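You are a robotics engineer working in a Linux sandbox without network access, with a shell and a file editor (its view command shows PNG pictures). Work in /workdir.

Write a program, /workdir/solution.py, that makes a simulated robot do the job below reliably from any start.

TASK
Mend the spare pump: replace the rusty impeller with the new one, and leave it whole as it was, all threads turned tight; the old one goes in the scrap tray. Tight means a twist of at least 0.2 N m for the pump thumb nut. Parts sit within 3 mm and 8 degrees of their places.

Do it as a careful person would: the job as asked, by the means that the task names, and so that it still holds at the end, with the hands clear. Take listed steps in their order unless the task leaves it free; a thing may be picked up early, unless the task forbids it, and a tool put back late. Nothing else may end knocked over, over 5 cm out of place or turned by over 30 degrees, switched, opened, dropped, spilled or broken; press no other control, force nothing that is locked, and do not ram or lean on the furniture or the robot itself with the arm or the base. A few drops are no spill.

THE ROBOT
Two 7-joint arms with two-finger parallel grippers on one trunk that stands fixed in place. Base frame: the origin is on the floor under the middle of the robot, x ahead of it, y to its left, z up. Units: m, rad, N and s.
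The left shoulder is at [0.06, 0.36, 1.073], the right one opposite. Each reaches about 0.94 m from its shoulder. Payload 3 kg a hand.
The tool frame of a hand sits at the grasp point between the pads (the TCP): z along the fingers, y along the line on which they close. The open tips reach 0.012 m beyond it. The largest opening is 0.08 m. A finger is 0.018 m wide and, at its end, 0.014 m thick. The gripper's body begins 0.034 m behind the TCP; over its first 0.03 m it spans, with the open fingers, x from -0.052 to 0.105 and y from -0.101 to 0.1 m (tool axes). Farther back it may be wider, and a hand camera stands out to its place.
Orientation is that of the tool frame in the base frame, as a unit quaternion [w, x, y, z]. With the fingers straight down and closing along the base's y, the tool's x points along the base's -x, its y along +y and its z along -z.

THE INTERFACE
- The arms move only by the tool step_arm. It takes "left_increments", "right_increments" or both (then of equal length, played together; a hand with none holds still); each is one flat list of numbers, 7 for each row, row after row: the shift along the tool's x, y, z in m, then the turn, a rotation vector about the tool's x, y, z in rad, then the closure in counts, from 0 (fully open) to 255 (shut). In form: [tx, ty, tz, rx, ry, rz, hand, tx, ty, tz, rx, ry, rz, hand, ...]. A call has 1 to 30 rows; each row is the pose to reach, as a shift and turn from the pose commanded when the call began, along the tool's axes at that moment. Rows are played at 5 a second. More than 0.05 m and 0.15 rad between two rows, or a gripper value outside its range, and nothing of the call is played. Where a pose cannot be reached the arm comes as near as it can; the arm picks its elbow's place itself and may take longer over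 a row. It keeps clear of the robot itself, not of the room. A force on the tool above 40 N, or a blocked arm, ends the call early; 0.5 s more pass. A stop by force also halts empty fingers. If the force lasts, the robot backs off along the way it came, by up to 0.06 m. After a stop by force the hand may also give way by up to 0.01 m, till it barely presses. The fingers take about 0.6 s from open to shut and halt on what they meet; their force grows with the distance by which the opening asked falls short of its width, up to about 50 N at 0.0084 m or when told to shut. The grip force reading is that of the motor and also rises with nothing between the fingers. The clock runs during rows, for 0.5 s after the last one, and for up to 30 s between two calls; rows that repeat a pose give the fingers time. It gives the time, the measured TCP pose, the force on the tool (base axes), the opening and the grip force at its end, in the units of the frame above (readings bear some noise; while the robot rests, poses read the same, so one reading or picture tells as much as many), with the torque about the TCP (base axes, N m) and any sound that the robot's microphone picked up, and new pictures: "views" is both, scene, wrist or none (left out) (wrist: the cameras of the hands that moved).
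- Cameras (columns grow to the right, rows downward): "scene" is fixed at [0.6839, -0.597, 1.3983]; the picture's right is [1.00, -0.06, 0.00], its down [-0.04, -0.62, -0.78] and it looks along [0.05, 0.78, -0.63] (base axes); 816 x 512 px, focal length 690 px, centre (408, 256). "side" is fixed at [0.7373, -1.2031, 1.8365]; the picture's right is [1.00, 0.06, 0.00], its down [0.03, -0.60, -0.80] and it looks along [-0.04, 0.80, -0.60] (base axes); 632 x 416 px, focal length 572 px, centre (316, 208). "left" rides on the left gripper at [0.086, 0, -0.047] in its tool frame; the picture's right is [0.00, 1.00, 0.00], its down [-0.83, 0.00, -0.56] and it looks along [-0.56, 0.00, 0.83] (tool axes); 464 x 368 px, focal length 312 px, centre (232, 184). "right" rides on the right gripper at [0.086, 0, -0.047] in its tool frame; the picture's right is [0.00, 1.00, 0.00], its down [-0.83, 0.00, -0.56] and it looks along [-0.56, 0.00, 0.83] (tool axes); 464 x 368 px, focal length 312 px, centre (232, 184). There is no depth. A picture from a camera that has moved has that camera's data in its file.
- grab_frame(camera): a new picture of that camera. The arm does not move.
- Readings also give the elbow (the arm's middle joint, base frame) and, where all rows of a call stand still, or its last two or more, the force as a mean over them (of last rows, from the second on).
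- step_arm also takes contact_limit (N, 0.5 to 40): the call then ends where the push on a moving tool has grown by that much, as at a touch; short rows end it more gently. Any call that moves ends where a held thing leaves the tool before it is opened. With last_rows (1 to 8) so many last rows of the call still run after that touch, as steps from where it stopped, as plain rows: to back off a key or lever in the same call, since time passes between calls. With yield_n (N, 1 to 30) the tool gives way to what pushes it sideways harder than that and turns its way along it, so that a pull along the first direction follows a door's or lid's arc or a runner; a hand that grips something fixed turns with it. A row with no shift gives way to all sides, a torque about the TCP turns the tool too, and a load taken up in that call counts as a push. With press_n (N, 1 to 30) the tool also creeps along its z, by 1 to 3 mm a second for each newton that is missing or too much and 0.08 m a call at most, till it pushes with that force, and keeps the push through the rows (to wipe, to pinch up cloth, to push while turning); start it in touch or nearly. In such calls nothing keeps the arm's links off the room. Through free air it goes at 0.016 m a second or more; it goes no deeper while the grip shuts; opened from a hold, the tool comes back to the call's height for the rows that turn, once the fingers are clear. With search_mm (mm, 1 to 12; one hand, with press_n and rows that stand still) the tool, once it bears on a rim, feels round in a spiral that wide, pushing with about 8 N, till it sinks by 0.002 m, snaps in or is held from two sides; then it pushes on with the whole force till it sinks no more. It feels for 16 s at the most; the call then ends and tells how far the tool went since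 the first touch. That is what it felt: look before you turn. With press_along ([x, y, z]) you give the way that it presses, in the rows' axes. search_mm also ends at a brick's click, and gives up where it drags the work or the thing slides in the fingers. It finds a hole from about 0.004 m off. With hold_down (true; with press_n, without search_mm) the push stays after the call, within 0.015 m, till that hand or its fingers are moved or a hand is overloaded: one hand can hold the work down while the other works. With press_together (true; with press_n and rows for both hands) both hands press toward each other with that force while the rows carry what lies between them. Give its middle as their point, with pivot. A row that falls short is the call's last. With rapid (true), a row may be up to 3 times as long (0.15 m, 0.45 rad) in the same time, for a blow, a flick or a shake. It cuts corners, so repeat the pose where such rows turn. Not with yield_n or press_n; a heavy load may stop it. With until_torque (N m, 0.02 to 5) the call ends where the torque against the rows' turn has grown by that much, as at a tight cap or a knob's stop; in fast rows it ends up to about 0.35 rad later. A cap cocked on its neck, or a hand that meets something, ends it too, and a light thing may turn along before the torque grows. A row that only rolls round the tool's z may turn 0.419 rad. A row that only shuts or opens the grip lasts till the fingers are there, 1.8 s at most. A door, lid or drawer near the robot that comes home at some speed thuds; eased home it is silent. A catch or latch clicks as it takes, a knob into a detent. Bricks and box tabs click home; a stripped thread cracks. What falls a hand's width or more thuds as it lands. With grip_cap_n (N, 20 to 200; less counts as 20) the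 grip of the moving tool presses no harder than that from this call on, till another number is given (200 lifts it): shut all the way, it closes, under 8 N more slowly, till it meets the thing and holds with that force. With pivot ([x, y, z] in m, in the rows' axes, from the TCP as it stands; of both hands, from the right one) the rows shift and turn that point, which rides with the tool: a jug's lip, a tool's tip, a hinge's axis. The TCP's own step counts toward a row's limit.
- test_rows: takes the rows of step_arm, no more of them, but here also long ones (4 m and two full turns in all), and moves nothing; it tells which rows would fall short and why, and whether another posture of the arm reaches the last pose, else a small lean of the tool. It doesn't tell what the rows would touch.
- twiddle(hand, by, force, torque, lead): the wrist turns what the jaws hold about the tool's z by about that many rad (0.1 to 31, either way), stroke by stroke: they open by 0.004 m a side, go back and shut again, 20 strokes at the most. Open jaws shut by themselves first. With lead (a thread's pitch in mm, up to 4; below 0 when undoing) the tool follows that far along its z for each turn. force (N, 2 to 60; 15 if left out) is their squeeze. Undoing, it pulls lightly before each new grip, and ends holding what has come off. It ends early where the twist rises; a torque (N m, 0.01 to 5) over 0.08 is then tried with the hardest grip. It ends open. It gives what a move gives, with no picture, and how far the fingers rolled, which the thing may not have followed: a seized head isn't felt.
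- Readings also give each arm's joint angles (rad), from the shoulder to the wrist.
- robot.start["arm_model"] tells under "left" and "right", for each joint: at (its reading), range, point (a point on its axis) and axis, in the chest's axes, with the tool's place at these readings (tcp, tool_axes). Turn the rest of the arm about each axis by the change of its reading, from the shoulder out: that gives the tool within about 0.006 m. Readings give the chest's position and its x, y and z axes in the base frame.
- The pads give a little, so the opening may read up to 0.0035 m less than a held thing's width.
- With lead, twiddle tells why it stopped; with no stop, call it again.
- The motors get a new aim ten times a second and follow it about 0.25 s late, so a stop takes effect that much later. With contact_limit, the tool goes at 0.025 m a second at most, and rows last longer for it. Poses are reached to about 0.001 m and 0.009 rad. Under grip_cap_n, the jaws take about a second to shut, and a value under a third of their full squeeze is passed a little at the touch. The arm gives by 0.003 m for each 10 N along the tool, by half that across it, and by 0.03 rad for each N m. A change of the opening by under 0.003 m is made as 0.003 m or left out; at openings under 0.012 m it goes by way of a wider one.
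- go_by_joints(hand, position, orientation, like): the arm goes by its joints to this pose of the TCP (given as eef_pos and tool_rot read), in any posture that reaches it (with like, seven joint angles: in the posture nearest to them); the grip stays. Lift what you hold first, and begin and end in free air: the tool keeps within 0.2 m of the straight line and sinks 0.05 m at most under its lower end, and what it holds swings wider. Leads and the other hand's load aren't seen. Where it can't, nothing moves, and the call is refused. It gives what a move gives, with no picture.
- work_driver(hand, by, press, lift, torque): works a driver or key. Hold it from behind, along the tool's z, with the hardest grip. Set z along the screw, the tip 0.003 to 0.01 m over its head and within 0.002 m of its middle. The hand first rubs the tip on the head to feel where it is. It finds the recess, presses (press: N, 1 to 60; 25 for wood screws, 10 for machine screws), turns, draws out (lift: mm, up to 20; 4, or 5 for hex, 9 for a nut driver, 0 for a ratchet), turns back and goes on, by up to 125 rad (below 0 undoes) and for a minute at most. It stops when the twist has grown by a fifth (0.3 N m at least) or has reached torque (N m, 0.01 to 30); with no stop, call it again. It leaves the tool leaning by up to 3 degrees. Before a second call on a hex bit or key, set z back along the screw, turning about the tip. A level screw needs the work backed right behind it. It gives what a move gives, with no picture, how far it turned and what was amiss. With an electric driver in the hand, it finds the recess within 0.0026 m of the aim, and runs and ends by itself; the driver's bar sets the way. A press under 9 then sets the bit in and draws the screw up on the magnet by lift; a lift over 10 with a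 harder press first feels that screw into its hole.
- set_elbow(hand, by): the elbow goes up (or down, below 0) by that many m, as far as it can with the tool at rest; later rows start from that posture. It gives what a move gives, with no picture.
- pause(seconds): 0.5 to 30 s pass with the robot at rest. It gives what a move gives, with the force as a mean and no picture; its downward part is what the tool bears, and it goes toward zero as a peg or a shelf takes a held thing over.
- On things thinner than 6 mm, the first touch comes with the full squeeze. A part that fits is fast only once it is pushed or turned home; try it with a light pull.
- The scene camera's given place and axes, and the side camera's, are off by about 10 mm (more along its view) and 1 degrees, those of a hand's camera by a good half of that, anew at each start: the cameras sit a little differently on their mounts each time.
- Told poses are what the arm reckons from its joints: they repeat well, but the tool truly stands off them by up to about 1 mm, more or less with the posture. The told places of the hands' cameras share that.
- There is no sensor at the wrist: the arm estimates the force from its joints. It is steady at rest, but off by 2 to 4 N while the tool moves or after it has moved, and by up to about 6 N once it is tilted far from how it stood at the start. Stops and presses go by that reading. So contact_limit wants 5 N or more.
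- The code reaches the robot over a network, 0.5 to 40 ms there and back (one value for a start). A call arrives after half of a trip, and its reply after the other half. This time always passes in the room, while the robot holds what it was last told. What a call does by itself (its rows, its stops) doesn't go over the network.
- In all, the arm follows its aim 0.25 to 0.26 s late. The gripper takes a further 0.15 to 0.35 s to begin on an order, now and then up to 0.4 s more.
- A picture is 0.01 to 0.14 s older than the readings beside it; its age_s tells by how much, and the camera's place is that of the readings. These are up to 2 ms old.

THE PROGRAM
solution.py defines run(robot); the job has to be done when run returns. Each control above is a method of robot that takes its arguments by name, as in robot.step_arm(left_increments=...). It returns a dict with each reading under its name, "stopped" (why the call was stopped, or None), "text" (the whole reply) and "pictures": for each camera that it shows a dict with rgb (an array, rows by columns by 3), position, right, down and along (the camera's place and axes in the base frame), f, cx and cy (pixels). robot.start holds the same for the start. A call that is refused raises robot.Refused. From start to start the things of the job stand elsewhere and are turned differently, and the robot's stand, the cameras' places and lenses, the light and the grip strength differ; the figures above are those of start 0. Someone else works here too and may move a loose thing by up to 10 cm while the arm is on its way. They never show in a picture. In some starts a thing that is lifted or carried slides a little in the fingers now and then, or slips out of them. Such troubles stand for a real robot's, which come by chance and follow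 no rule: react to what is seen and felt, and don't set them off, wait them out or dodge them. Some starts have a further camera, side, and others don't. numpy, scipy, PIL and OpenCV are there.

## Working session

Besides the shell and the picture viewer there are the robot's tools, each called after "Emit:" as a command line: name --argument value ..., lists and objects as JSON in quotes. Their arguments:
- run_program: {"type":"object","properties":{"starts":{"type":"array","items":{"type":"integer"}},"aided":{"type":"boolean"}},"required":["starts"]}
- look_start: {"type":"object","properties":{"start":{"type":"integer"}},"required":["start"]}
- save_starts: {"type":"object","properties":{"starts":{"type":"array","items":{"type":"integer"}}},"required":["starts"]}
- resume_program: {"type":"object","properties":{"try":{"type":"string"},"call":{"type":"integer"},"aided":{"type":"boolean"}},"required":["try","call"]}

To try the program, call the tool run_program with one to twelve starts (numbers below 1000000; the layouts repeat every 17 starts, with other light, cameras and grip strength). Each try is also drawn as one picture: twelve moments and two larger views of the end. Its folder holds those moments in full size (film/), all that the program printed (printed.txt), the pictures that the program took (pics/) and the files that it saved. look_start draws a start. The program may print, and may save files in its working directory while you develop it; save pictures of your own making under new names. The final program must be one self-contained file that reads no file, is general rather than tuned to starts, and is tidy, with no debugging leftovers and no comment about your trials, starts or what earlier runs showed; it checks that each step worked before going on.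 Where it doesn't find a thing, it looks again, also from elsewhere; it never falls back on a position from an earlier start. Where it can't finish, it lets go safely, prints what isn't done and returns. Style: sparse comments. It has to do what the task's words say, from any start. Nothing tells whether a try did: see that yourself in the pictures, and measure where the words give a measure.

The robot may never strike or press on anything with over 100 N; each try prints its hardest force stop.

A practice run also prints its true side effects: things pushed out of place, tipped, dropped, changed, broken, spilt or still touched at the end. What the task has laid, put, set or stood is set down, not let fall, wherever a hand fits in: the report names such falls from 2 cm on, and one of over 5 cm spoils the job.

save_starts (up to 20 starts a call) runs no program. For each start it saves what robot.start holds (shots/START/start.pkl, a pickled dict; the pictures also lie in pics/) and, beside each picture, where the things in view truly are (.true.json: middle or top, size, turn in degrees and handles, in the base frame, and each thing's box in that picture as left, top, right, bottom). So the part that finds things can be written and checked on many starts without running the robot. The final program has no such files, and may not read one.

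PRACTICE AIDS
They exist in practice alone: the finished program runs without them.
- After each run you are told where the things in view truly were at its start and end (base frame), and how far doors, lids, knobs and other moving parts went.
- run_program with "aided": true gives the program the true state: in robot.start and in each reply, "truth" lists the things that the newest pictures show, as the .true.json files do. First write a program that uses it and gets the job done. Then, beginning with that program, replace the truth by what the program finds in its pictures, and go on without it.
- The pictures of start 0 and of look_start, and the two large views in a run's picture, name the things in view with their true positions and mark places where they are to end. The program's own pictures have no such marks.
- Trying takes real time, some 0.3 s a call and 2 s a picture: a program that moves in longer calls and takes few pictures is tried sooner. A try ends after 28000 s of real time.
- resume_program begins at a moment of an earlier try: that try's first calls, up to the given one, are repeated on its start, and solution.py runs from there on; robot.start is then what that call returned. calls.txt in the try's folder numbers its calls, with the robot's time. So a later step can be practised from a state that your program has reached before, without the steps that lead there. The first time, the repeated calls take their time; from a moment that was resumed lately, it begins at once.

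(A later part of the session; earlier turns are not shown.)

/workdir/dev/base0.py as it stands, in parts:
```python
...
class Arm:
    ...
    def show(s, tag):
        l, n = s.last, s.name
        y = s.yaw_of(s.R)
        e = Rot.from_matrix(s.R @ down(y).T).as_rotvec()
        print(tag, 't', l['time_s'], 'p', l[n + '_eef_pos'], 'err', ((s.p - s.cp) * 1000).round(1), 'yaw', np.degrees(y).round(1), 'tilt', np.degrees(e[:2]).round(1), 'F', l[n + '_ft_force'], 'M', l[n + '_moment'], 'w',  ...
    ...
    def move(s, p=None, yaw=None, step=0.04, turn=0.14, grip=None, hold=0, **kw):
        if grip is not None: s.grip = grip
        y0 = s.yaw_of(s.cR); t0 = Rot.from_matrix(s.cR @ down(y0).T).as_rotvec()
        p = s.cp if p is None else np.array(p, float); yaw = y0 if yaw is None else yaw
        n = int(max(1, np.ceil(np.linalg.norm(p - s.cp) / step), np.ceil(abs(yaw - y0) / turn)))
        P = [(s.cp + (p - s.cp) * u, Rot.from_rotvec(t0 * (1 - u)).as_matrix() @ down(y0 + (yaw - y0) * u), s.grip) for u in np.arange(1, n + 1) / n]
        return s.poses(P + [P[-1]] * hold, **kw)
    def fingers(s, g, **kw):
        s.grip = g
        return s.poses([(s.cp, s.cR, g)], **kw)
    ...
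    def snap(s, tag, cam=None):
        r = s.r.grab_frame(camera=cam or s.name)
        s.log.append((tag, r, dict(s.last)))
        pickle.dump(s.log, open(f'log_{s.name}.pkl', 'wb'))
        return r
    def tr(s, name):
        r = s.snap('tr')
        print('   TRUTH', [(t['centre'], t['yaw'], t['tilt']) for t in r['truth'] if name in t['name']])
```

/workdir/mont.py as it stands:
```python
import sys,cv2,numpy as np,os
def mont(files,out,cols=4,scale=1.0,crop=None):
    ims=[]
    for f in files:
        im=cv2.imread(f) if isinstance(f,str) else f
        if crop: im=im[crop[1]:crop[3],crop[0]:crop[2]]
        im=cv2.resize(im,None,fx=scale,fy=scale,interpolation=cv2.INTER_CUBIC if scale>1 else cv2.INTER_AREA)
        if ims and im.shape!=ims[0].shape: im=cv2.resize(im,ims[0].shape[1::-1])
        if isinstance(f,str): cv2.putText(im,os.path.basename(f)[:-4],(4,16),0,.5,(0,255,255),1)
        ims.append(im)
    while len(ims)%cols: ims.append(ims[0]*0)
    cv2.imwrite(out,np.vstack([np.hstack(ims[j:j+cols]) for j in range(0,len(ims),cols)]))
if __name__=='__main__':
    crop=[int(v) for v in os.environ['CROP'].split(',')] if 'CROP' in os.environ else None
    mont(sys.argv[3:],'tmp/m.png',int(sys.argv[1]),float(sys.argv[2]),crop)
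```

```bash
cd /workdir; cut -c1-230 runs/005_start2/printed.txt | awk 'NR<=22 || (NR>=36 && NR<=72)'
```

```text
start t 209.6 p [0.6757, -0.1575, 0.835] err [0. 0. 0.] yaw 239.7 tilt [-0.8 -1.4] F [1.0, 0.0, -4.2] M [0.09, 0.17, 0.12] w 0.0262 ff 28.1 it has come off its thread and is still held {'fingers rolled': -1.92, 'strokes': 2, 'arm_
up t 211.1 p [0.6754, -0.1572, 0.8747] err [-0.3  0.3 -0.3] yaw 239.7 tilt [ 0.  -0.3] F [0.3, 0.2, -2.6] M [0.0, 0.08, 0.17] w 0.0262 ff 19.4  
pause t 212.2 p [0.6754, -0.1569, 0.8749] err [-0.3  0.6 -0.1] yaw 239.7 tilt [ 0.  -0.3] F [0.3, 0.2, -2.5] M [0.02, 0.08, 0.16] w 0.0262 ff 19.1  
pause t 213.2 p [0.6753, -0.1569, 0.8748] err [-0.4  0.6 -0.2] yaw 239.7 tilt [ 0.  -0.3] F [0.3, 0.3, -2.5] M [-0.01, 0.08, 0.16] w 0.0262 ff 19.2  
pause t 214.2 p [0.6753, -0.1569, 0.8748] err [-0.4  0.6 -0.2] yaw 239.7 tilt [ 0.  -0.3] F [0.3, 0.2, -2.5] M [0.0, 0.08, 0.17] w 0.0262 ff 19.0  
pause t 215.3 p [0.6753, -0.1569, 0.8748] err [-0.4  0.6 -0.2] yaw 239.7 tilt [ 0.  -0.3] F [0.2, 0.3, -2.5] M [0.0, 0.08, 0.16] w 0.0262 ff 19.6  
over t 222.2 p [0.4745, -0.0844, 0.7698] err [-0.5  0.6 -0.2] yaw 45.6 tilt [-0.1 -0. ] F [0.9, -1.8, 0.0] M [0.34, 0.1, 0.38] w 0.0262 ff 19.0  
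pause t 223.2 p [0.4746, -0.0845, 0.7698] err [-0.4  0.5 -0.2] yaw 45.6 tilt [-0.1 -0. ] F [1.2, -1.9, 0.3] M [0.37, 0.13, 0.39] w 0.0262 ff 19.0  
pause t 224.2 p [0.4745, -0.0844, 0.7698] err [-0.5  0.6 -0.2] yaw 45.6 tilt [-0.1 -0. ] F [1.2, -1.8, 0.3] M [0.37, 0.12, 0.37] w 0.0262 ff 19.3  
pause t 225.3 p [0.4746, -0.0844, 0.7698] err [-0.4  0.6 -0.2] yaw 45.6 tilt [-0.1 -0. ] F [1.2, -1.9, 0.2] M [0.37, 0.12, 0.37] w 0.0262 ff 18.9  
down t 227.3 p [0.4751, -0.0844, 0.7604] err [0. 0. 0.] yaw 45.6 tilt [-0.1 -0. ] F [0.5, -1.6, 0.7] M [0.18, 0.0, 0.3] w 0.0262 ff 19.7 stopped in row 7 (right hand): the force on the tool changed by as much as was asked; the com
   TRUTH [([0.702, -0.062, 0.809], -45.0, 0), ([0.476, -0.085, 0.748], 130.0, 1)]
open t 228.5 p [0.4751, -0.0844, 0.7604] err [0. 0. 0.] yaw 45.6 tilt [-0.1 -0. ] F [0.4, -1.4, 0.5] M [0.17, 0.0, 0.29] w 0.0452 ff 0.2  
up t 229.6 p [0.4745, -0.0858, 0.8692] err [-0.5 -0.8 -0.8] yaw 45.6 tilt [ 0.  -0.1] F [-0.4, -1.1, -0.6] M [0.05, 0.08, 0.21] w 0.0452 ff 0.0  
   TRUTH [([0.702, -0.062, 0.809], -45.0, 0), ([0.605, -0.088, 0.809], -45.0, 0), ([0.476, -0.085, 0.748], 130.0, 0)]
at t 234.9 p [0.6049, -0.088, 0.8177] err [-0.1  0.  -0.3] yaw -44.6 tilt [0.2 0.2] F [-0.2, -1.3, -0.9] M [0.09, 0.06, 0.3] w 0.0422 ff 0.0  
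 shut t 236.6 p [0.6052, -0.0878, 0.8177] err [ 0.2  0.2 -0.3] yaw -45.0 tilt [0.2 0.3] F [-0.6, -1.0, -0.9] M [0.36, -0.21, 0.33] w 0.0262 ff 37.2  
 turned t 238.7 p [0.6039, -0.0862, 0.8184] err [-1.1  1.8 -0.2] yaw 135.3 tilt [0.2 0.2] F [1.2, 1.5, 0.5] M [0.47, 0.18, 0.12] w 0.0262 ff 37.1  
 shut t 243.6 p [0.605, -0.0879, 0.8188] err [0.  0.1 0.2] yaw -44.7 tilt [0.3 0. ] F [3.6, 0.3, 0.2] M [0.16, 0.22, 0.17] w 0.0266 ff 18.3  
 turned t 245.7 p [0.6039, -0.0864, 0.8197] err [-1.1  1.6  0.5] yaw 135.3 tilt [-0.1  0. ] F [-0.1, 3.8, 1.5] M [0.13, 0.11, -0.01] w 0.0266 ff 18.1  
 shut t 250.9 p [0.605, -0.0877, 0.8193] err [0.  0.3 0.1] yaw -44.7 tilt [ 0.1 -0.1] F [3.4, 1.3, -1.5] M [0.11, 0.22, 0.18] w 0.0266 ff 17.7  
 turned t 253.1 p [0.604, -0.0865, 0.8201] err [-1.   1.5  0.2] yaw 135.4 tilt [0.1 0.1] F [1.1, 3.0, -0.6] M [0.24, 0.12, 0.48] w 0.0266 ff 17.5  
 turned t 304.5 p [0.6039, -0.0862, 0.824] err [-1.1  1.8 -0.2] yaw 135.0 tilt [0.1 0.2] F [2.1, 2.8, -1.3] M [0.18, 0.13, 0.0] w 0.0266 ff 17.7  
 shut t 309.7 p [0.605, -0.0876, 0.8239] err [ 0.   0.4 -0.3] yaw -44.8 tilt [0.2 0.2] F [-0.4, 1.1, -0.4] M [-0.08, -0.03, 0.15] w 0.0266 ff 17.4  
 turned t 311.9 p [0.6039, -0.0865, 0.825] err [-1.1  1.5  0.1] yaw 135.3 tilt [0. 0.] F [0.0, 2.2, 0.5] M [0.04, 0.13, 0.0] w 0.0266 ff 17.9  
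 pull t 313.2 p [0.6039, -0.0865, 0.825] err [-1.1  1.5 -2.9] yaw 135.3 tilt [-0.1  0. ] F [2.3, 3.2, -6.2] M [0.11, 0.11, 0.0] w 0.0266 ff 17.7  
   TRUTH [([0.702, -0.062, 0.809], -45.0, 0), ([0.605, -0.088, 0.816], 134.0, 0), ([0.476, -0.085, 0.748], 130.0, 0)]
 shut t 318.6 p [0.6052, -0.0876, 0.8243] err [ 0.2  0.4 -0.6] yaw -44.8 tilt [0.2 0.3] F [-0.9, -0.6, -0.7] M [0.18, -0.31, 0.04] w 0.0266 ff 18.7  
 turned t 320.7 p [0.6038, -0.0865, 0.8253] err [-1.2  1.5 -0.2] yaw 135.6 tilt [0.1 0.2] F [0.8, 2.4, -0.3] M [0.04, 0.14, 0.24] w 0.0266 ff 17.9  
 pull t 322.1 p [0.6038, -0.0865, 0.8253] err [-1.2  1.5 -3.2] yaw 135.5 tilt [0.1 0.3] F [3.0, 3.9, -5.0] M [0.03, 0.15, 0.25] w 0.0266 ff 18.3  
   TRUTH [([0.702, -0.062, 0.809], -45.0, 0), ([0.605, -0.088, 0.817], -46.0, 0), ([0.476, -0.085, 0.748], 130.0, 0)]
 shut t 327.5 p [0.6054, -0.0878, 0.8247] err [ 0.4  0.2 -0.8] yaw -45.0 tilt [0.3 0.1] F [3.8, -0.5, -1.6] M [0.14, 0.14, 0.21] w 0.0266 ff 17.5  
 turned t 329.6 p [0.6035, -0.0863, 0.8253] err [-1.5  1.7 -0.8] yaw 135.3 tilt [ 0.3 -0.1] F [1.9, 1.8, -0.3] M [0.25, 0.29, 0.23] w 0.0266 ff 18.0  
 pull t 331.0 p [0.6041, -0.0865, 0.8279] err [-0.9  1.5 -1.2] yaw 135.1 tilt [0.3 0. ] F [0.1, 1.3, -2.3] M [0.34, 0.3, 0.11] w 0.0266 ff 17.5  
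   TRUTH [([0.702, -0.062, 0.809], -45.0, 0), ([0.606, -0.088, 0.82], 134.0, 0), ([0.476, -0.085, 0.748], 130.0, 0)]
up t 332.6 p [0.6045, -0.0882, 0.8679] err [-0.5 -0.2 -1.2] yaw 135.0 tilt [ 0.2 -0.1] F [-0.5, -0.4, -2.5] M [0.0, 0.08, 0.13] w 0.0266 ff 17.6  
over t 336.6 p [0.5046, -0.1153, 0.7692] err [-0.4 -0.3 -0.8] yaw 46.4 tilt [ 0.  -0.1] F [-1.7, -0.6, -0.5] M [0.2, -0.09, 0.12] w 0.0266 ff 18.0  
pause t 337.7 p [0.5045, -0.1152, 0.7691] err [-0.5 -0.2 -0.9] yaw 45.9 tilt [0. 0.] F [-1.9, -0.5, -0.8] M [0.21, -0.07, 0.14] w 0.0266 ff 18.2  
pause t 338.7 p [0.5045, -0.1153, 0.7691] err [-0.5 -0.3 -0.9] yaw 45.9 tilt [0. 0.] F [-1.9, -0.6, -0.8] M [0.22, -0.08, 0.12] w 0.0266 ff 17.8  
pause t 339.7 p [0.5045, -0.1153, 0.7691] err [-0.5 -0.3 -0.9] yaw 45.9 tilt [0. 0.] F [-1.8, -0.5, -0.8] M [0.22, -0.06, 0.14] w 0.0266 ff 17.9  
down t 342.1 p [0.5049, -0.115, 0.7555] err [0. 0. 0.] yaw 45.9 tilt [0. 0.] F [-1.8, -1.4, 0.1] M [0.09, -0.12, 0.08] w 0.0266 ff 18.2 stopped in row 9 (right hand): the force on the tool changed by as much as was asked; the comm
   TRUTH [([0.702, -0.062, 0.809], -45.0, 0), ([0.505, -0.117, 0.748], 45.0, 0), ([0.476, -0.085, 0.748], 130.0, 0)]
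open t 343.3 p [0.5048, -0.115, 0.7555] err [-0.1  0.   0. ] yaw 45.9 tilt [0. 0.] F [-1.9, -1.4, 0.7] M [0.1, -0.13, 0.08] w 0.0456 ff 0.1  
up t 344.4 p [0.5048, -0.1153, 0.8694] err [-0.2 -0.3 -0.6] yaw 45.8 tilt [ 0.  -0.1] F [-2.2, -1.1, 0.1] M [0.26, -0.22, 0.22] w 0.0456 ff 0.1  
   TRUTH [([0.702, -0.062, 0.809], -45.0, 0), ([0.505, -0.117, 0.748], 45.0, 0), ([0.47, -0.078, 0.748], 126.0, 0)]
at t 349.9 p [0.7023, -0.0612, 0.8194] err [0.3 0.8 1.4] yaw -44.9 tilt [0.2 0.2] F [2.4, -0.9, 4.8] M [0.17, 0.28, 0.28] w 0.0422 ff 0.1  
 shut t 351.1 p [0.702, -0.0613, 0.8185] err [0.  0.7 0.5] yaw -44.9 tilt [0.1 0.2] F [0.3, -1.3, 3.6] M [0.29, 0.04, 0.25] w 0.0262 ff 37.0  
 turned t 353.2 p [0.7013, -0.0605, 0.8192] err [-0.7  1.5  0.6] yaw 135.2 tilt [ 0.1 -0. ] F [0.0, 1.1, 2.1] M [0.29, 0.1, -0.07] w 0.0262 ff 36.7  
 shut t 357.4 p [0.7019, -0.0614, 0.8188] err [-0.1  0.6  0.2] yaw -45.0 tilt [ 0.4 -0.2] F [0.3, 0.8, -1.0] M [0.15, -0.09, 0.04] w 0.0262 ff 37.5  
 turned t 359.6 p [0.7013, -0.0604, 0.8196] err [-0.7  1.6  0.4] yaw 135.5 tilt [-0.   0.3] F [-0.7, 4.6, -2.0] M [0.22, -0.03, 0.18] w 0.0262 ff 36.9  
 shut t 364.2 p [0.7021, -0.0614, 0.8196] err [0.1 0.6 0.4] yaw -45.0 tilt [ 0.4 -0. ] F [1.2, -1.6, 1.0] M [0.21, 0.14, 0.14] w 0.0262 ff 36.9  
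 turned t 366.3 p [0.7009, -0.0602, 0.8204] err [-1.1  1.8  0.5] yaw 135.5 tilt [-0.1  0.1] F [0.9, 4.0, -0.2] M [-0.04, 0.28, 0.13] w 0.0262 ff 36.7  
 shut t 371.0 p [0.702, -0.0614, 0.8196] err [ 0.   0.6 -0.3] yaw -45.0 tilt [ 0.3 -0.1] F [0.7, 1.8, -0.2] M [0.05, -0.09, 0.21] w 0.0262 ff 37.0  
 turned t 373.1 p [0.7008, -0.0603, 0.8205] err [-1.2  1.7  0. ] yaw 135.6 tilt [0.1 0.1] F [-1.3, 2.6, -2.2] M [0.21, -0.21, 0.17] w 0.0262 ff 36.5  
 shut t 377.9 p [0.7021, -0.0615, 0.8212] err [0.1 0.5 0.7] yaw -44.8 tilt [0.  0.1] F [1.2, -0.5, 2.3] M [0.21, 0.06, -0.06] w 0.0262 ff 36.8  
 turned t 380.1 p [0.7008, -0.0603, 0.822] err [-1.2  1.7  0.9] yaw 135.1 tilt [0.  0.1] F [-1.1, 3.5, -0.4] M [0.21, -0.15, 0.08] w 0.0262 ff 37.0  
 shut t 384.7 p [0.7024, -0.0618, 0.8211] err [ 0.4  0.2 -0. ] yaw -45.0 tilt [ 0.3 -0.1] F [2.4, 0.8, -0.3] M [0.1, 0.04, 0.09] w 0.0262 ff 36.9  
 turned t 386.9 p [0.7007, -0.0599, 0.8221] err [-1.3  2.1  0.4] yaw 135.2 tilt [0.1 0.2] F [-3.0, 1.1, -0.5] M [0.39, 0.04, 0.16] w 0.0262 ff 37.9  
 shut t 391.5 p [0.7024, -0.0617, 0.8218] err [0.4 0.3 0.1] yaw -44.7 tilt [ 0.4 -0.2] F [1.8, 0.7, -1.1] M [0.45, 0.0, 0.28] w 0.0262 ff 36.9  
```

```bash
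cd /workdir; cat > dev/e3.py <<'E'
def run(robot):
    a = Arm(robot, 'right')
    c = np.array([0.6605, -0.1025])
    a.move([*c, 0.87], 0.785, grip=60); a.snap('over cover')
    a.move([*c, 0.822], step=0.01, hold=2); a.show('at cover'); a.snap('at cover')
    a.fingers(255, grip_cap_n=200); a.show('shut'); a.snap('shut')
    a.move([*c, 0.835], step=0.002); a.show('lift'); a.tr('cover')
    a.move([*c, 0.86], step=0.003); a.show('lift'); a.tr('cover')
    a.move([*c, 0.90], step=0.01); a.show('lift'); a.tr('cover'); a.snap('s', 'scene'); a.snap('s', 'side')
    s = (0.73, -0.31)
    a.move([*s, 0.90]); a.move([*s, 0.785]); a.snap('cover over table')
    a.move([*s, 0.76], step=0.002, contact_limit=5); a.show('down'); a.tr('cover')
    a.fingers(60); a.move([*s, 0.83]); a.tr('cover'); a.move([*s, 0.90]); a.tr('cover')
    a.move([*c, 0.90], grip=0); a.snap('open pump')
    a.move([*c, 0.85]); a.snap('open pump')
    a.move([*(c + [.02, .02]), 0.87]); a.snap('open pump')
    a.move([*c, 0.85], grip=150)
    a.move([*c, 0.806], step=0.004, contact_limit=6, hold=2); a.show('at imp'); a.snap('at')
    a.fingers(255); a.show('shut'); a.snap('shut')
    for z in (0.81, 0.816, 0.826, 0.84, 0.88):
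        a.move([*c, z], step=0.002); a.show('lift'); a.tr('rusty')
    a.move([0.495, 0.099, 0.88]); a.move([0.495, 0.099, 0.79]); a.snap('tray')
    a.move([0.495, 0.099, 0.765], step=0.002, contact_limit=5); a.show('down'); a.tr('rusty')
    a.fingers(120); a.move([0.495, 0.099, 0.88]); a.tr('rusty')
    a.move([*c, 0.90], grip=0); a.snap('empty pump')
    a.move([*c, 0.85]); a.snap('empty pump')
    a.move([*(c + [.02, .02]), 0.86]); a.snap('empty pump')
    a.move([*(c + [.02, .0]), 0.845], 0); a.snap('empty pump')
    a.move([*c, 0.90], 0.785)
E
cat dev/base0.py dev/e3.py > solution.py
```

```text
(no output)
```

Emit:
resume_program --try "005_start2" --call 154 --aided true

```text
start 2: the program ran to its end; ended at 450 s after 62 calls; force stops 10, the hardest at 59 N; side effects: none; picture: runs/006_start2/film.png
truly, at the start (base frame, m): new impeller middle [0.596, -0.216, 0.758], turned -163.0 degrees; clear pump cover middle [0.669, -0.095, 0.812], turned -45.0 degrees; pump thumb nut middle [0.702, -0.062, 0.809], turned -45.0 degrees; pump thumb nut middle [0.605, -0.088, 0.809], turned -45.0 degrees; pump thumb nut middle [0.676, -0.159, 0.809], turned -45.0 degrees; rusty impeller middle [0.661, -0.103, 0.791], turned -45.0 degrees; scrap top [0.495, 0.099, 0.744], turned -45.0 degrees; scrap tray middle [0.495, 0.099, 0.755], turned -45.0 degrees; leaflet middle [0.796, 0.118, 0.873], turned -44.0 degrees
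truly, at the end (base frame, m): new impeller middle [0.596, -0.216, 0.758], turned -163.0 degrees; clear pump cover middle [0.669, -0.095, 0.812], turned -45.0 degrees; pump thumb nut middle [0.702, -0.062, 0.813], turned -40.0 degrees; pump thumb nut middle [0.505, -0.117, 0.748], turned 45.0 degrees; pump thumb nut middle [0.47, -0.078, 0.748], turned 126.0 degrees; rusty impeller middle [0.661, -0.103, 0.791], turned -45.0 degrees; scrap top [0.495, 0.099, 0.744], turned -45.0 degrees; leaflet middle [0.796, 0.118, 0.873], turned -44.0 degrees; scrap tray middle [0.495, 0.099, 0.755], turned -45.0 degrees
's line, as far along as the tool got {'stops so far': '7, the hardest at 59 N'}
   TRUTH [([0.668, -0.096, 0.814], -45.0, 2)]
   TRUTH [([0.668, -0.096, 0.812], -45.0, 0)]
   TRUTH [([0.668, -0.096, 0.812], -45.0, 0)]
at imp t 414.6 p [0.6565, -0.1051, 0.8443] err [0. 0. 0.] yaw 126.9 tilt [-0.3  0.9] F [0.5, 0.2, 1.3] M [0.22, 0.03, 0.29] w 0.0331 ff 0.5 stopped in row 4 (right hand): the force on the tool changed by as much as was asked; the commanded pose now lies on the row's line, as far along as the tool got {'stops so far': '8, the hardest at 59 N'}
shut t 415.8 p [0.6565, -0.1051, 0.8442] err [ 0.   0.  -0.1] yaw 126.9 tilt [-0.3  0.9] F [0.4, 0.1, 1.0] M [0.2, 0.05, 0.27] w 0.0 ff 27.9  {'stops so far': '8, the hardest at 59 N'}
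lift t 418.4 p [0.6588, -0.1035, 0.8441] err [0. 0. 0.] yaw 126.6 tilt [-0.6  0.6] F [0.2, 0.4, 5.1] M [0.12, -0.01, 0.21] w 0.0004 ff 0.0 stopped in row 11 (right hand): the force on the tool passed its limit at 43 N (the readings are from after the stop); the commanded pose is now the measured one {'stops so far': '9, the hardest at 59 N'}
   TRUTH [([0.661, -0.103, 0.791], -45.0, 0)]
lift t 421.3 p [0.6624, -0.1019, 0.844] err [0. 0. 0.] yaw 126.6 tilt [0. 0.] F [-2.1, -1.3, 4.1] M [0.0, -0.14, 0.13] w 0.0 ff 0.0 stopped in row 12 (right hand): the force on the tool passed its limit at 45 N (the readings are from after the stop); the commanded pose is now the measured one {'stops so far': '10, the hardest at 59 N'}
   TRUTH [([0.661, -0.103, 0.791], -45.0, 0)]
lift t 423.9 p [0.6625, -0.1018, 0.844] err [ 2.   0.7 18. ] yaw 126.6 tilt [ 0.1 -0.2] F [-6.8, -5.0, 38.0] M [-0.14, 0.28, 0.11] w 0.0004 ff 1.2  {'stops so far': '10, the hardest at 59 N'}
   TRUTH [([0.661, -0.103, 0.791], -45.0, 0)]
lift t 426.1 p [0.6623, -0.1019, 0.844] err [1.8 0.6 4. ] yaw 126.6 tilt [ 0.1 -0.1] F [0.6, -0.4, 10.5] M [-0.02, -0.04, 0.13] w 0.0 ff 0.0  {'stops so far': '10, the hardest at 59 N'}
   TRUTH [([0.661, -0.103, 0.791], -45.0, 0)]
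lift t 430.9 p [0.6594, -0.1026, 0.8789] err [-1.1 -0.1 -1.1] yaw 126.6 tilt [0. 0.] F [-1.0, -1.6, -5.1] M [0.29, 0.01, 0.1] w 0.0 ff 0.1  {'stops so far': '10, the hardest at 59 N'}
   TRUTH [([0.661, -0.103, 0.791], -45.0, 0)]
down t 437.2 p [0.4939, 0.0987, 0.7642] err [-1.1 -0.3 -0.8] yaw 126.6 tilt [-0.1  0.1] F [1.6, -1.8, 0.6] M [0.33, 0.2, 0.35] w 0.0 ff 0.1  {'stops so far': '10, the hardest at 59 N'}
   TRUTH [([0.661, -0.103, 0.791], -45.0, 0)]
   TRUTH [([0.661, -0.103, 0.791], -45.0, 0)]
```

```bash
cd /workdir; tail -3 runs/005_start2/calls.txt
```

```text
195 446.7 s grab_frame
196 448.4 s step_arm
197 448.4 s grab_frame
```

Emit:
resume_program --try "005_start2" --call 196 --aided true

```text
start 2: the program ran to its end; ended at 506 s after 62 calls; force stops 0; side effects: none; picture: runs/007_start2/film.png
truly, at the start (base frame, m): new impeller middle [0.596, -0.216, 0.758], turned -163.0 degrees; clear pump cover middle [0.669, -0.095, 0.812], turned -45.0 degrees; pump thumb nut middle [0.702, -0.062, 0.809], turned -45.0 degrees; pump thumb nut middle [0.605, -0.088, 0.809], turned -45.0 degrees; pump thumb nut middle [0.676, -0.159, 0.809], turned -45.0 degrees; rusty impeller middle [0.661, -0.103, 0.791], turned -45.0 degrees; scrap top [0.495, 0.099, 0.744], turned -45.0 degrees; scrap tray middle [0.495, 0.099, 0.755], turned -45.0 degrees; leaflet middle [0.796, 0.118, 0.873], turned -44.0 degrees
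truly, at the end (base frame, m): new impeller middle [0.596, -0.216, 0.758], turned -163.0 degrees; clear pump cover middle [0.739, -0.302, 0.76], turned -45.0 degrees; pump thumb nut middle [0.535, -0.146, 0.748], turned -127.0 degrees; pump thumb nut middle [0.498, -0.11, 0.748], turned 43.0 degrees; pump thumb nut middle [0.47, -0.078, 0.748], turned 126.0 degrees; rusty impeller middle [0.496, 0.099, 0.762], turned -45.0 degrees; scrap top [0.495, 0.099, 0.744], turned -45.0 degrees; leaflet middle [0.796, 0.118, 0.873], turned -44.0 degrees; scrap tray middle [0.495, 0.099, 0.755], turned -45.0 degrees
0.095, 0.825], -45.0, 0)]
lift t 458.4 p [0.6597, -0.1023, 0.86] err [-0.8  0.2  0. ] yaw 45.4 tilt [-0.2  0.2] F [-0.1, -0.5, -3.3] M [0.1, -0.01, -0.01] w 0.0357 ff 37.1  
   TRUTH [([0.668, -0.095, 0.85], -45.0, 0)]
lift t 460.0 p [0.6594, -0.1025, 0.8997] err [-1.1  0.  -0.3] yaw 45.4 tilt [-0.2  0.2] F [0.2, 0.3, -3.7] M [0.01, 0.23, 0.19] w 0.0357 ff 36.7  
   TRUTH [([0.668, -0.095, 0.89], -45.0, 0)]
down t 465.6 p [0.731, -0.3088, 0.7702] err [0. 0. 0.] yaw 45.4 tilt [-0.2  0.2] F [-0.8, 1.2, 0.1] M [-0.06, -0.05, 0.24] w 0.0357 ff 36.3 stopped in row 10 (right hand): the force on the tool changed by as much as was asked; the commanded pose now lies on the row's line, as far along as the tool got 
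   TRUTH [([0.739, -0.302, 0.76], -45.0, 0)]
   TRUTH [([0.739, -0.302, 0.76], -45.0, 0)]
   TRUTH [([0.739, -0.302, 0.76], -45.0, 0)]
at imp t 477.3 p [0.6601, -0.1031, 0.8069] err [-0.4 -0.6  0.9] yaw 45.4 tilt [ 0.  -0.1] F [-0.2, 0.1, -0.1] M [0.03, 0.11, 0.18] w 0.0327 ff 0.1  
shut t 478.5 p [0.66, -0.103, 0.8068] err [-0.5 -0.5  0.8] yaw 45.4 tilt [ 0.  -0.1] F [-0.3, 0.5, -0.3] M [0.06, 0.12, 0.15] w 0.0186 ff 37.0  
lift t 479.7 p [0.6598, -0.1029, 0.8106] err [-0.7 -0.4  0.6] yaw 45.4 tilt [ 0.  -0.1] F [-0.3, 0.3, -3.9] M [0.0, 0.07, 0.02] w 0.0186 ff 36.7  
   TRUTH [([0.661, -0.103, 0.795], -45.0, 0)]
lift t 480.9 p [0.6598, -0.1029, 0.8172] err [-0.7 -0.4  1.2] yaw 45.4 tilt [ 0.2 -0.2] F [-1.1, -0.5, -4.5] M [0.16, 0.05, 0.09] w 0.0186 ff 37.1  
   TRUTH [([0.661, -0.103, 0.801], -45.0, 0)]
lift t 482.7 p [0.6597, -0.1033, 0.8267] err [-0.8 -0.8  0.7] yaw 45.4 tilt [ 0.  -0.1] F [-0.9, -0.6, -5.0] M [0.2, 0.0, 0.1] w 0.0186 ff 37.1  
   TRUTH [([0.661, -0.103, 0.811], -45.0, 0)]
lift t 484.9 p [0.6599, -0.1026, 0.841] err [-0.6 -0.1  1. ] yaw 45.4 tilt [ 0.  -0.1] F [-0.5, -1.0, -4.8] M [0.28, -0.12, 0.0] w 0.0186 ff 37.3  
   TRUTH [([0.661, -0.103, 0.825], -45.0, 0)]
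lift t 489.7 p [0.66, -0.1033, 0.8807] err [-0.5 -0.8  0.7] yaw 45.4 tilt [ 0.  -0.1] F [0.1, -0.1, -3.7] M [0.13, 0.15, 0.07] w 0.0186 ff 37.0  
   TRUTH [([0.661, -0.103, 0.865], -45.0, 0)]
down t 495.2 p [0.4944, 0.0987, 0.7781] err [0. 0. 0.] yaw 45.4 tilt [ 0.  -0.1] F [0.7, -0.1, 0.4] M [0.1, 0.07, 0.13] w 0.0186 ff 36.7 stopped in row 9 (right hand): the force on the tool changed by as much as was asked; the commanded pose now lies on the row's line, as far along as the tool got 
   TRUTH [([0.496, 0.099, 0.762], -45.0, 0)]
   TRUTH [([0.496, 0.099, 0.762], -45.0, 0)]
```

```bash
cd /workdir; head -4 runs/007_start2/printed.txt | cut -c1-220; tail -1 runs/007_start2/calls.txt; python3 mont.py 4 1 $(ls runs/007_start2/pics/*right.png | awk 'NR==3||NR==4||NR==5||NR==6||NR==8||NR==9||NR==10||NR==11||NR==12||NR==13||NR==15||NR==18||NR==19||NR==20||NR==21||NR>=23')
```

```text
at cover t 452.2 p [0.6596, -0.1017, 0.8221] err [-0.9  0.8  0.1] yaw 45.4 tilt [-0.  -0.3] F [0.3, -1.2, -0.8] M [0.25, 0.07, 0.19] w 0.0612 ff 0.0  
shut t 454.1 p [0.6596, -0.1019, 0.8223] err [-0.9  0.6  0.3] yaw 45.5 tilt [-0.2  0.2] F [1.0, -1.7, -1.5] M [0.26, 0.18, 0.18] w 0.0357 ff 36.9  
lift t 456.0 p [0.66, -0.1022, 0.8351] err [-0.5  0.3  0.1] yaw 45.4 tilt [-0.2  0.2] F [0.5, 0.2, -4.0] M [0.21, 0.09, 0.09] w 0.0357 ff 37.1  
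   TRUTH [([0.668, -0.095, 0.825], -45.0, 0)]
258 506.0 s step_arm
```

View /workdir/tmp/m.png

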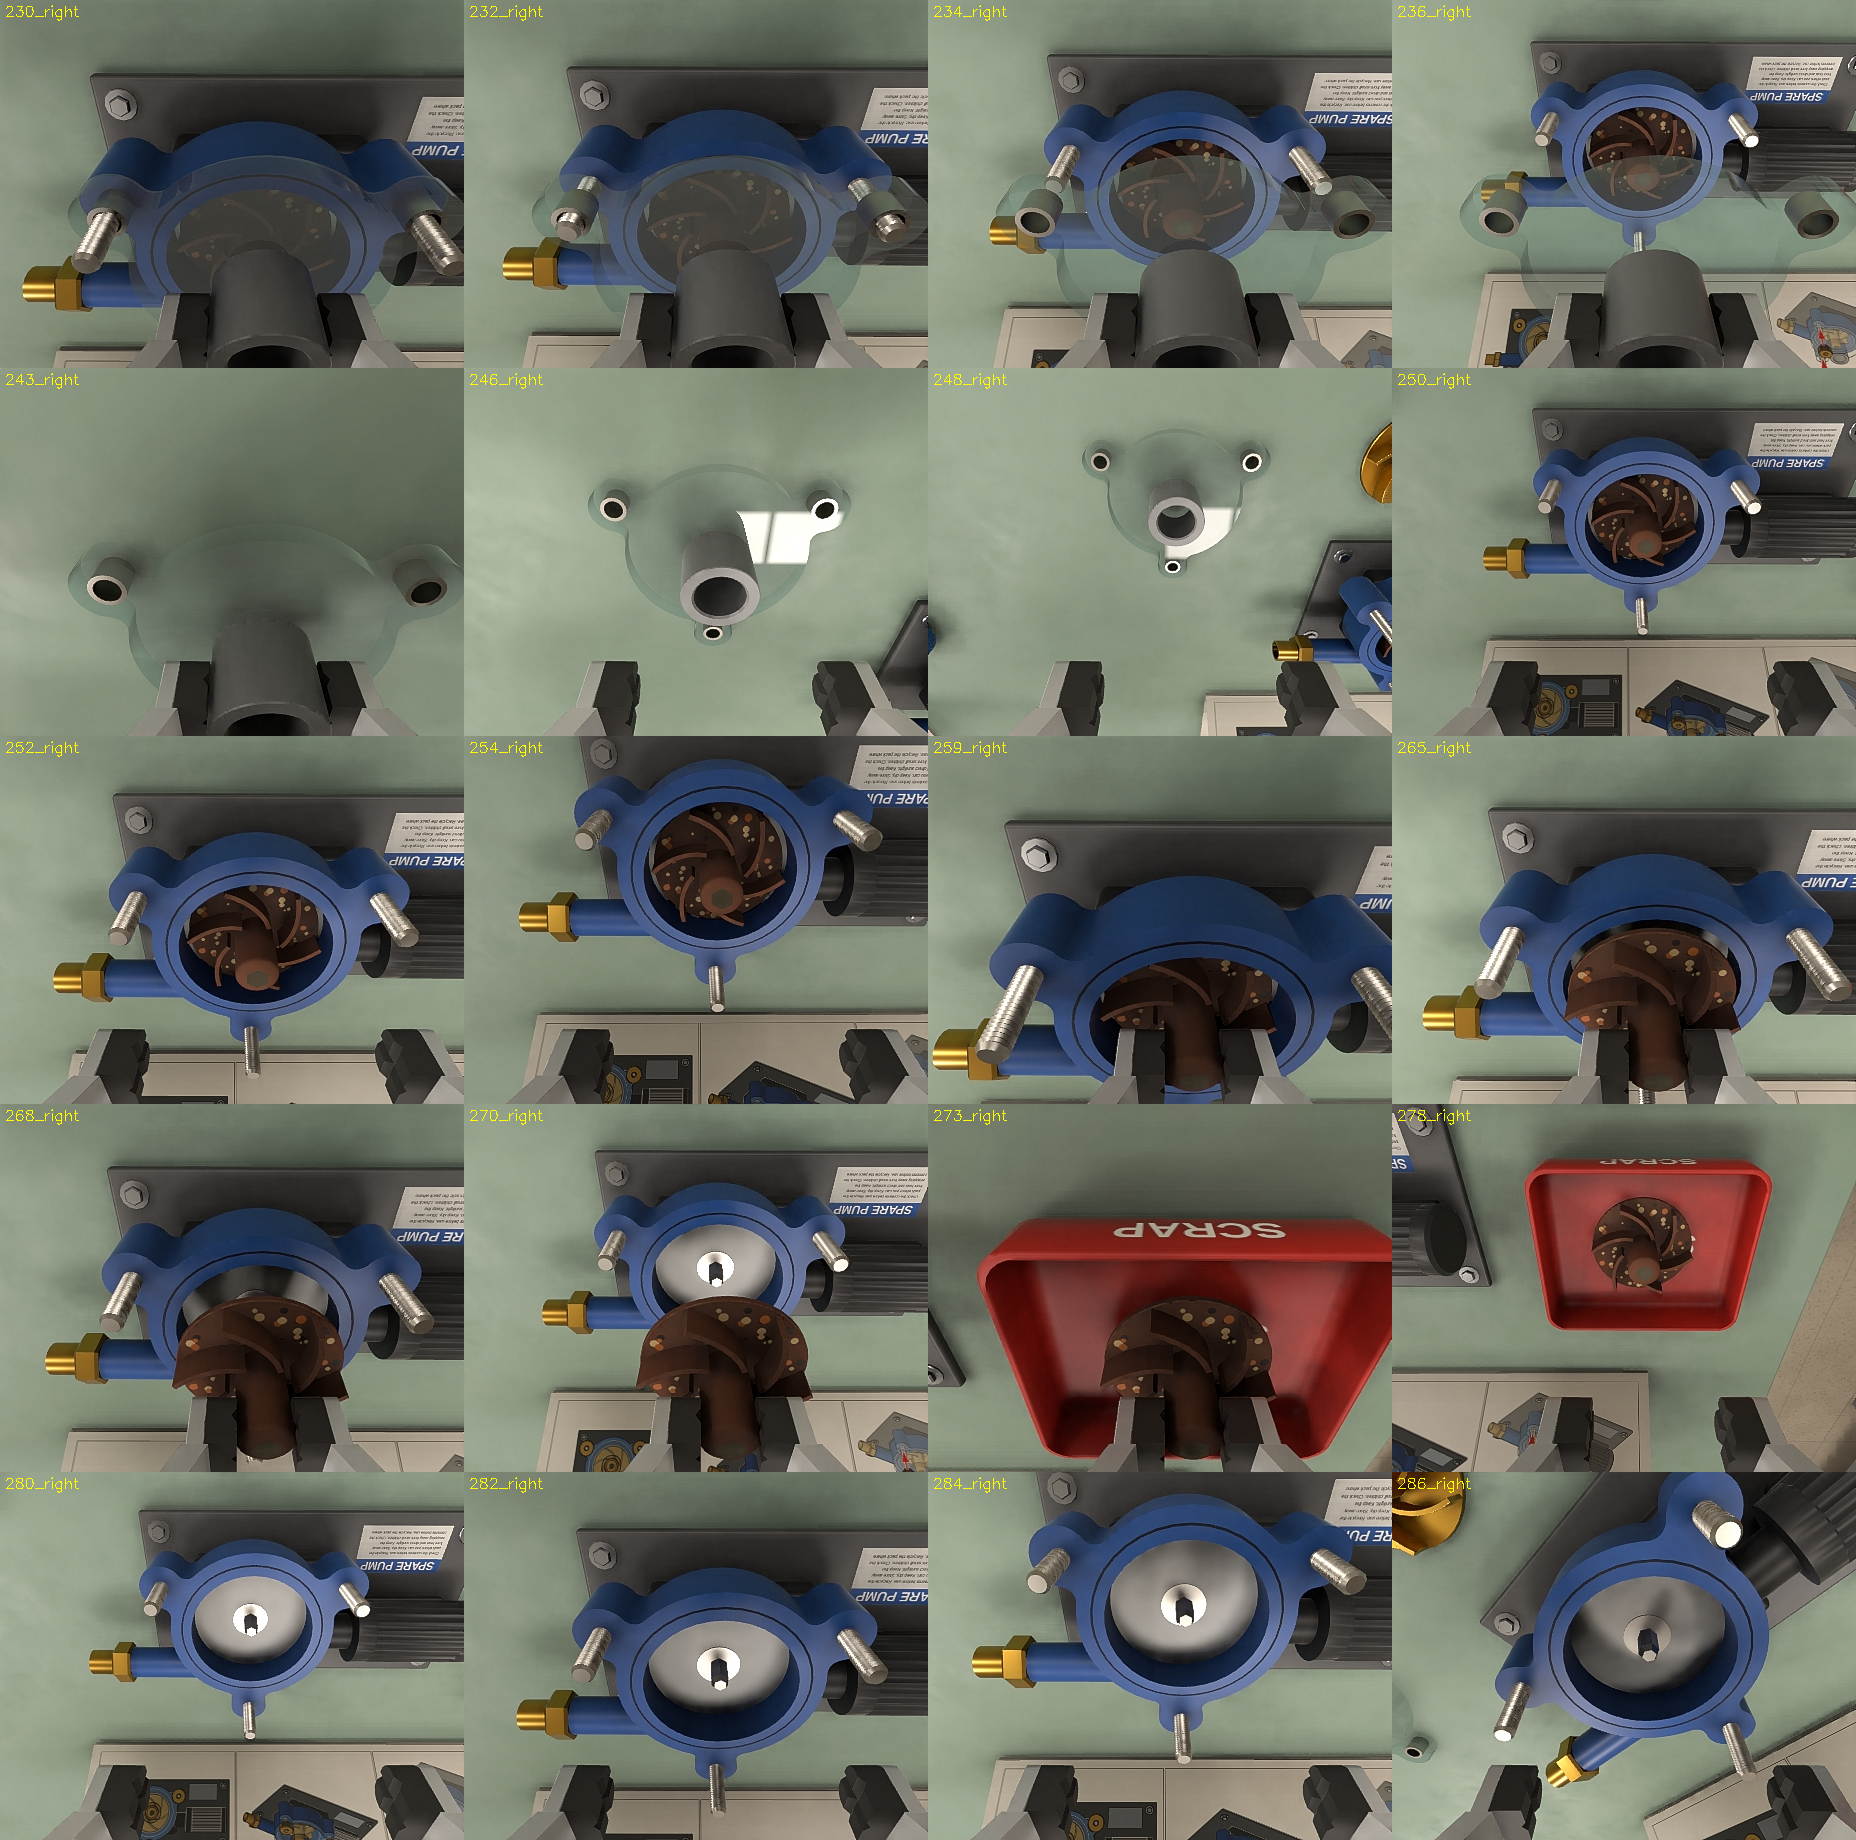

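```bash
cd /workdir; cat > dev/e4.py <<'E'
def run(robot):
    a = Arm(robot, 'right')
    c = np.array([0.660, -0.103]); Y = np.radians(45)
    a.move([0.595, -0.216, 0.90], Y + np.radians(2), grip=130); a.move([0.595, -0.216, 0.82]); a.snap('imp')
    a.move([0.595, -0.216, 0.773], step=0.005, hold=2); a.show('at'); a.fingers(255); a.show('shut'); a.tr('new')
    a.move([0.595, -0.216, 0.88], step=0.01); a.tr('new')
    a.move([*c, 0.88], Y); a.tr('new')
    for dx, dy, dyaw in ((0, 0, 0), (1, 0, 0), (2, 0, 0), (3, 0, 0), (0, -2, 0), (0, 0, 6), (0, 0, 12), (0, 0, 25), (0, 0, 0)):
        p = c + np.array([dx, dy]) / 1000
        a.move([*p, 0.835], Y + np.radians(dyaw), hold=2)
        a.move([*p, 0.80], step=0.002, contact_limit=8); a.show(f'ins {dx} {dy} {dyaw}'); a.tr('new')
        if (dx, dy, dyaw) == (0, 0, 0) and a.last['time_s'] > 560: break
        a.move([*a.cp[:2], 0.835], step=0.003)
    a.fingers(150); a.move([*c, 0.86], Y, step=0.01); a.tr('new')
    s = np.array([0.731, -0.3088])
    a.move([*c, 0.89], grip=60); a.move([*s, 0.89]); a.move([*s, 0.80]); a.move([*s, 0.770], step=0.005, hold=2)
    a.fingers(255); a.show('shut'); a.move([*s, 0.88], step=0.01); a.tr('cover')
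    a.move([*c, 0.88]); a.tr('cover')
    L = ((0, 0, 0), (1, 0, 0), (2, 0, 0), (3, 0, 0), (0, -2, 0), (0, 0, 1), (0, 0, 2), (0, 0, 4), (0, 0, 0))
    for i, (dx, dy, dyaw) in enumerate(L):
        p = c + np.array([dx, dy + 0.7]) / 1000
        a.move([*p, 0.856], Y + np.radians(dyaw), hold=2)
        a.move([*p, 0.817], step=0.002, contact_limit=8); a.show(f'ins {dx} {dy} {dyaw}'); a.tr('cover')
        if i == len(L) - 1: break
        a.move([*a.cp[:2], 0.856], step=0.003)
    a.fingers(60); a.move([*c, 0.88], Y, step=0.01); a.tr('cover')
    s = np.array([0.535, -0.146]); n = np.array([0.6755, -0.158])
    a.move([*s, 0.88], -Y, grip=110); a.move([*s, 0.80]); a.snap('nut'); a.move([*s, 0.755], step=0.005, hold=2); a.snap('nut')
    a.fingers(255); a.show('shut'); a.tr('nut'); a.move([*s, 0.87], step=0.01); a.move([*n, 0.87], 3 * Y)
    L = ((0, 0), (1, 0), (2, 0), (3, 0), (0, -2), (0, 0))
    for i, (dx, dy) in enumerate(L):
        p = n + np.array([dx, dy]) / 1000
        a.move([*p, 0.84], hold=2)
        a.move([*p, 0.817], step=0.002, contact_limit=6); a.show(f'ins {dx} {dy}'); a.tr('nut')
        if i == len(L) - 1: break
        a.move([*a.cp[:2], 0.84], step=0.003)
E
cat dev/base0.py dev/e4.py > solution.py
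```

```text
(no output)
```

Emit:
resume_program --try "007_start2" --call 258 --aided true

```text
start 2: the program ran to its end; ended at 682 s after 127 calls; force stops 1, the hardest at 40 N; side effects: none; picture: runs/008_start2/film.png
truly, at the start (base frame, m): new impeller middle [0.596, -0.216, 0.758], turned -163.0 degrees; clear pump cover middle [0.669, -0.095, 0.812], turned -45.0 degrees; pump thumb nut middle [0.702, -0.062, 0.809], turned -45.0 degrees; pump thumb nut middle [0.605, -0.088, 0.809], turned -45.0 degrees; pump thumb nut middle [0.676, -0.159, 0.809], turned -45.0 degrees; rusty impeller middle [0.661, -0.103, 0.791], turned -45.0 degrees; scrap top [0.495, 0.099, 0.744], turned -45.0 degrees; scrap tray middle [0.495, 0.099, 0.755], turned -45.0 degrees; leaflet middle [0.796, 0.118, 0.873], turned -44.0 degrees
truly, at the end (base frame, m): new impeller middle [0.661, -0.103, 0.791], turned -165.0 degrees; clear pump cover middle [0.668, -0.095, 0.812], turned -45.0 degrees; pump thumb nut middle [0.535, -0.146, 0.748], turned -127.0 degrees; pump thumb nut middle [0.498, -0.11, 0.748], turned 43.0 degrees; pump thumb nut middle [0.47, -0.078, 0.748], turned 126.0 degrees; rusty impeller middle [0.496, 0.099, 0.762], turned -45.0 degrees; scrap top [0.495, 0.099, 0.744], turned -45.0 degrees; leaflet middle [0.796, 0.118, 0.873], turned -44.0 degrees; scrap tray middle [0.495, 0.099, 0.755], turned -45.0 degrees
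ow's line, as far along as the tool got {'stops so far': '1, the hardest at 40 N'}
   TRUTH [([0.535, -0.146, 0.748], -127.0, 0), ([0.498, -0.11, 0.748], 43.0, 0), ([0.47, -0.078, 0.748], 126.0, 0)]
ins 1 0 t 664.7 p [0.6765, -0.1582, 0.8312] err [0. 0. 0.] yaw 135.2 tilt [-0.1 -0.2] F [1.1, -0.6, -0.1] M [0.07, 0.11, 0.07] w 0.0 ff 25.4 stopped in row 7 (right hand): the force on the tool changed by as much as was asked; the commanded pose now lies on the row's line, as far along as the tool got {'stops so far': '1, the hardest at 40 N'}
   TRUTH [([0.535, -0.146, 0.748], -127.0, 0), ([0.498, -0.11, 0.748], 43.0, 0), ([0.47, -0.078, 0.748], 126.0, 0)]
ins 2 0 t 669.0 p [0.6774, -0.1582, 0.831] err [0. 0. 0.] yaw 135.2 tilt [-0.1 -0.2] F [0.4, 0.0, 0.0] M [0.14, 0.2, 0.3] w 0.0 ff 25.4 stopped in row 7 (right hand): the force on the tool changed by as much as was asked; the commanded pose now lies on the row's line, as far along as the tool got {'stops so far': '1, the hardest at 40 N'}
   TRUTH [([0.535, -0.146, 0.748], -127.0, 0), ([0.498, -0.11, 0.748], 43.0, 0), ([0.47, -0.078, 0.748], 126.0, 0)]
ins 3 0 t 673.5 p [0.6785, -0.1579, 0.8311] err [0. 0. 0.] yaw 135.2 tilt [0.3 0.4] F [-0.6, 0.0, 0.2] M [0.05, 0.11, 0.26] w 0.0 ff 25.3 stopped in row 7 (right hand): the force on the tool changed by as much as was asked; the commanded pose now lies on the row's line, as far along as the tool got {'stops so far': '1, the hardest at 40 N'}
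   TRUTH [([0.535, -0.146, 0.748], -127.0, 0), ([0.498, -0.11, 0.748], 43.0, 0), ([0.47, -0.078, 0.748], 126.0, 0)]
ins 0 -2 t 677.8 p [0.6759, -0.1598, 0.8311] err [0. 0. 0.] yaw 135.2 tilt [-0.1 -0.2] F [-0.4, -0.1, -0.3] M [0.1, -0.07, 0.18] w 0.0 ff 25.6 stopped in row 7 (right hand): the force on the tool changed by as much as was asked; the commanded pose now lies on the row's line, as far along as the tool got {'stops so far': '1, the hardest at 40 N'}
   TRUTH [([0.535, -0.146, 0.748], -127.0, 0), ([0.498, -0.11, 0.748], 43.0, 0), ([0.47, -0.078, 0.748], 126.0, 0)]
ins 0 0 t 682.2 p [0.6751, -0.1578, 0.831] err [0. 0. 0.] yaw 135.2 tilt [-0.1 -0.2] F [1.1, 0.3, 1.4] M [0.02, 0.13, 0.18] w 0.0 ff 24.8 stopped in row 7 (right hand): the force on the tool changed by as much as was asked; the commanded pose now lies on the row's line, as far along as the tool got {'stops so far': '1, the hardest at 40 N'}
   TRUTH [([0.535, -0.146, 0.748], -127.0, 0), ([0.498, -0.11, 0.748], 43.0, 0), ([0.47, -0.078, 0.748], 126.0, 0)]
```

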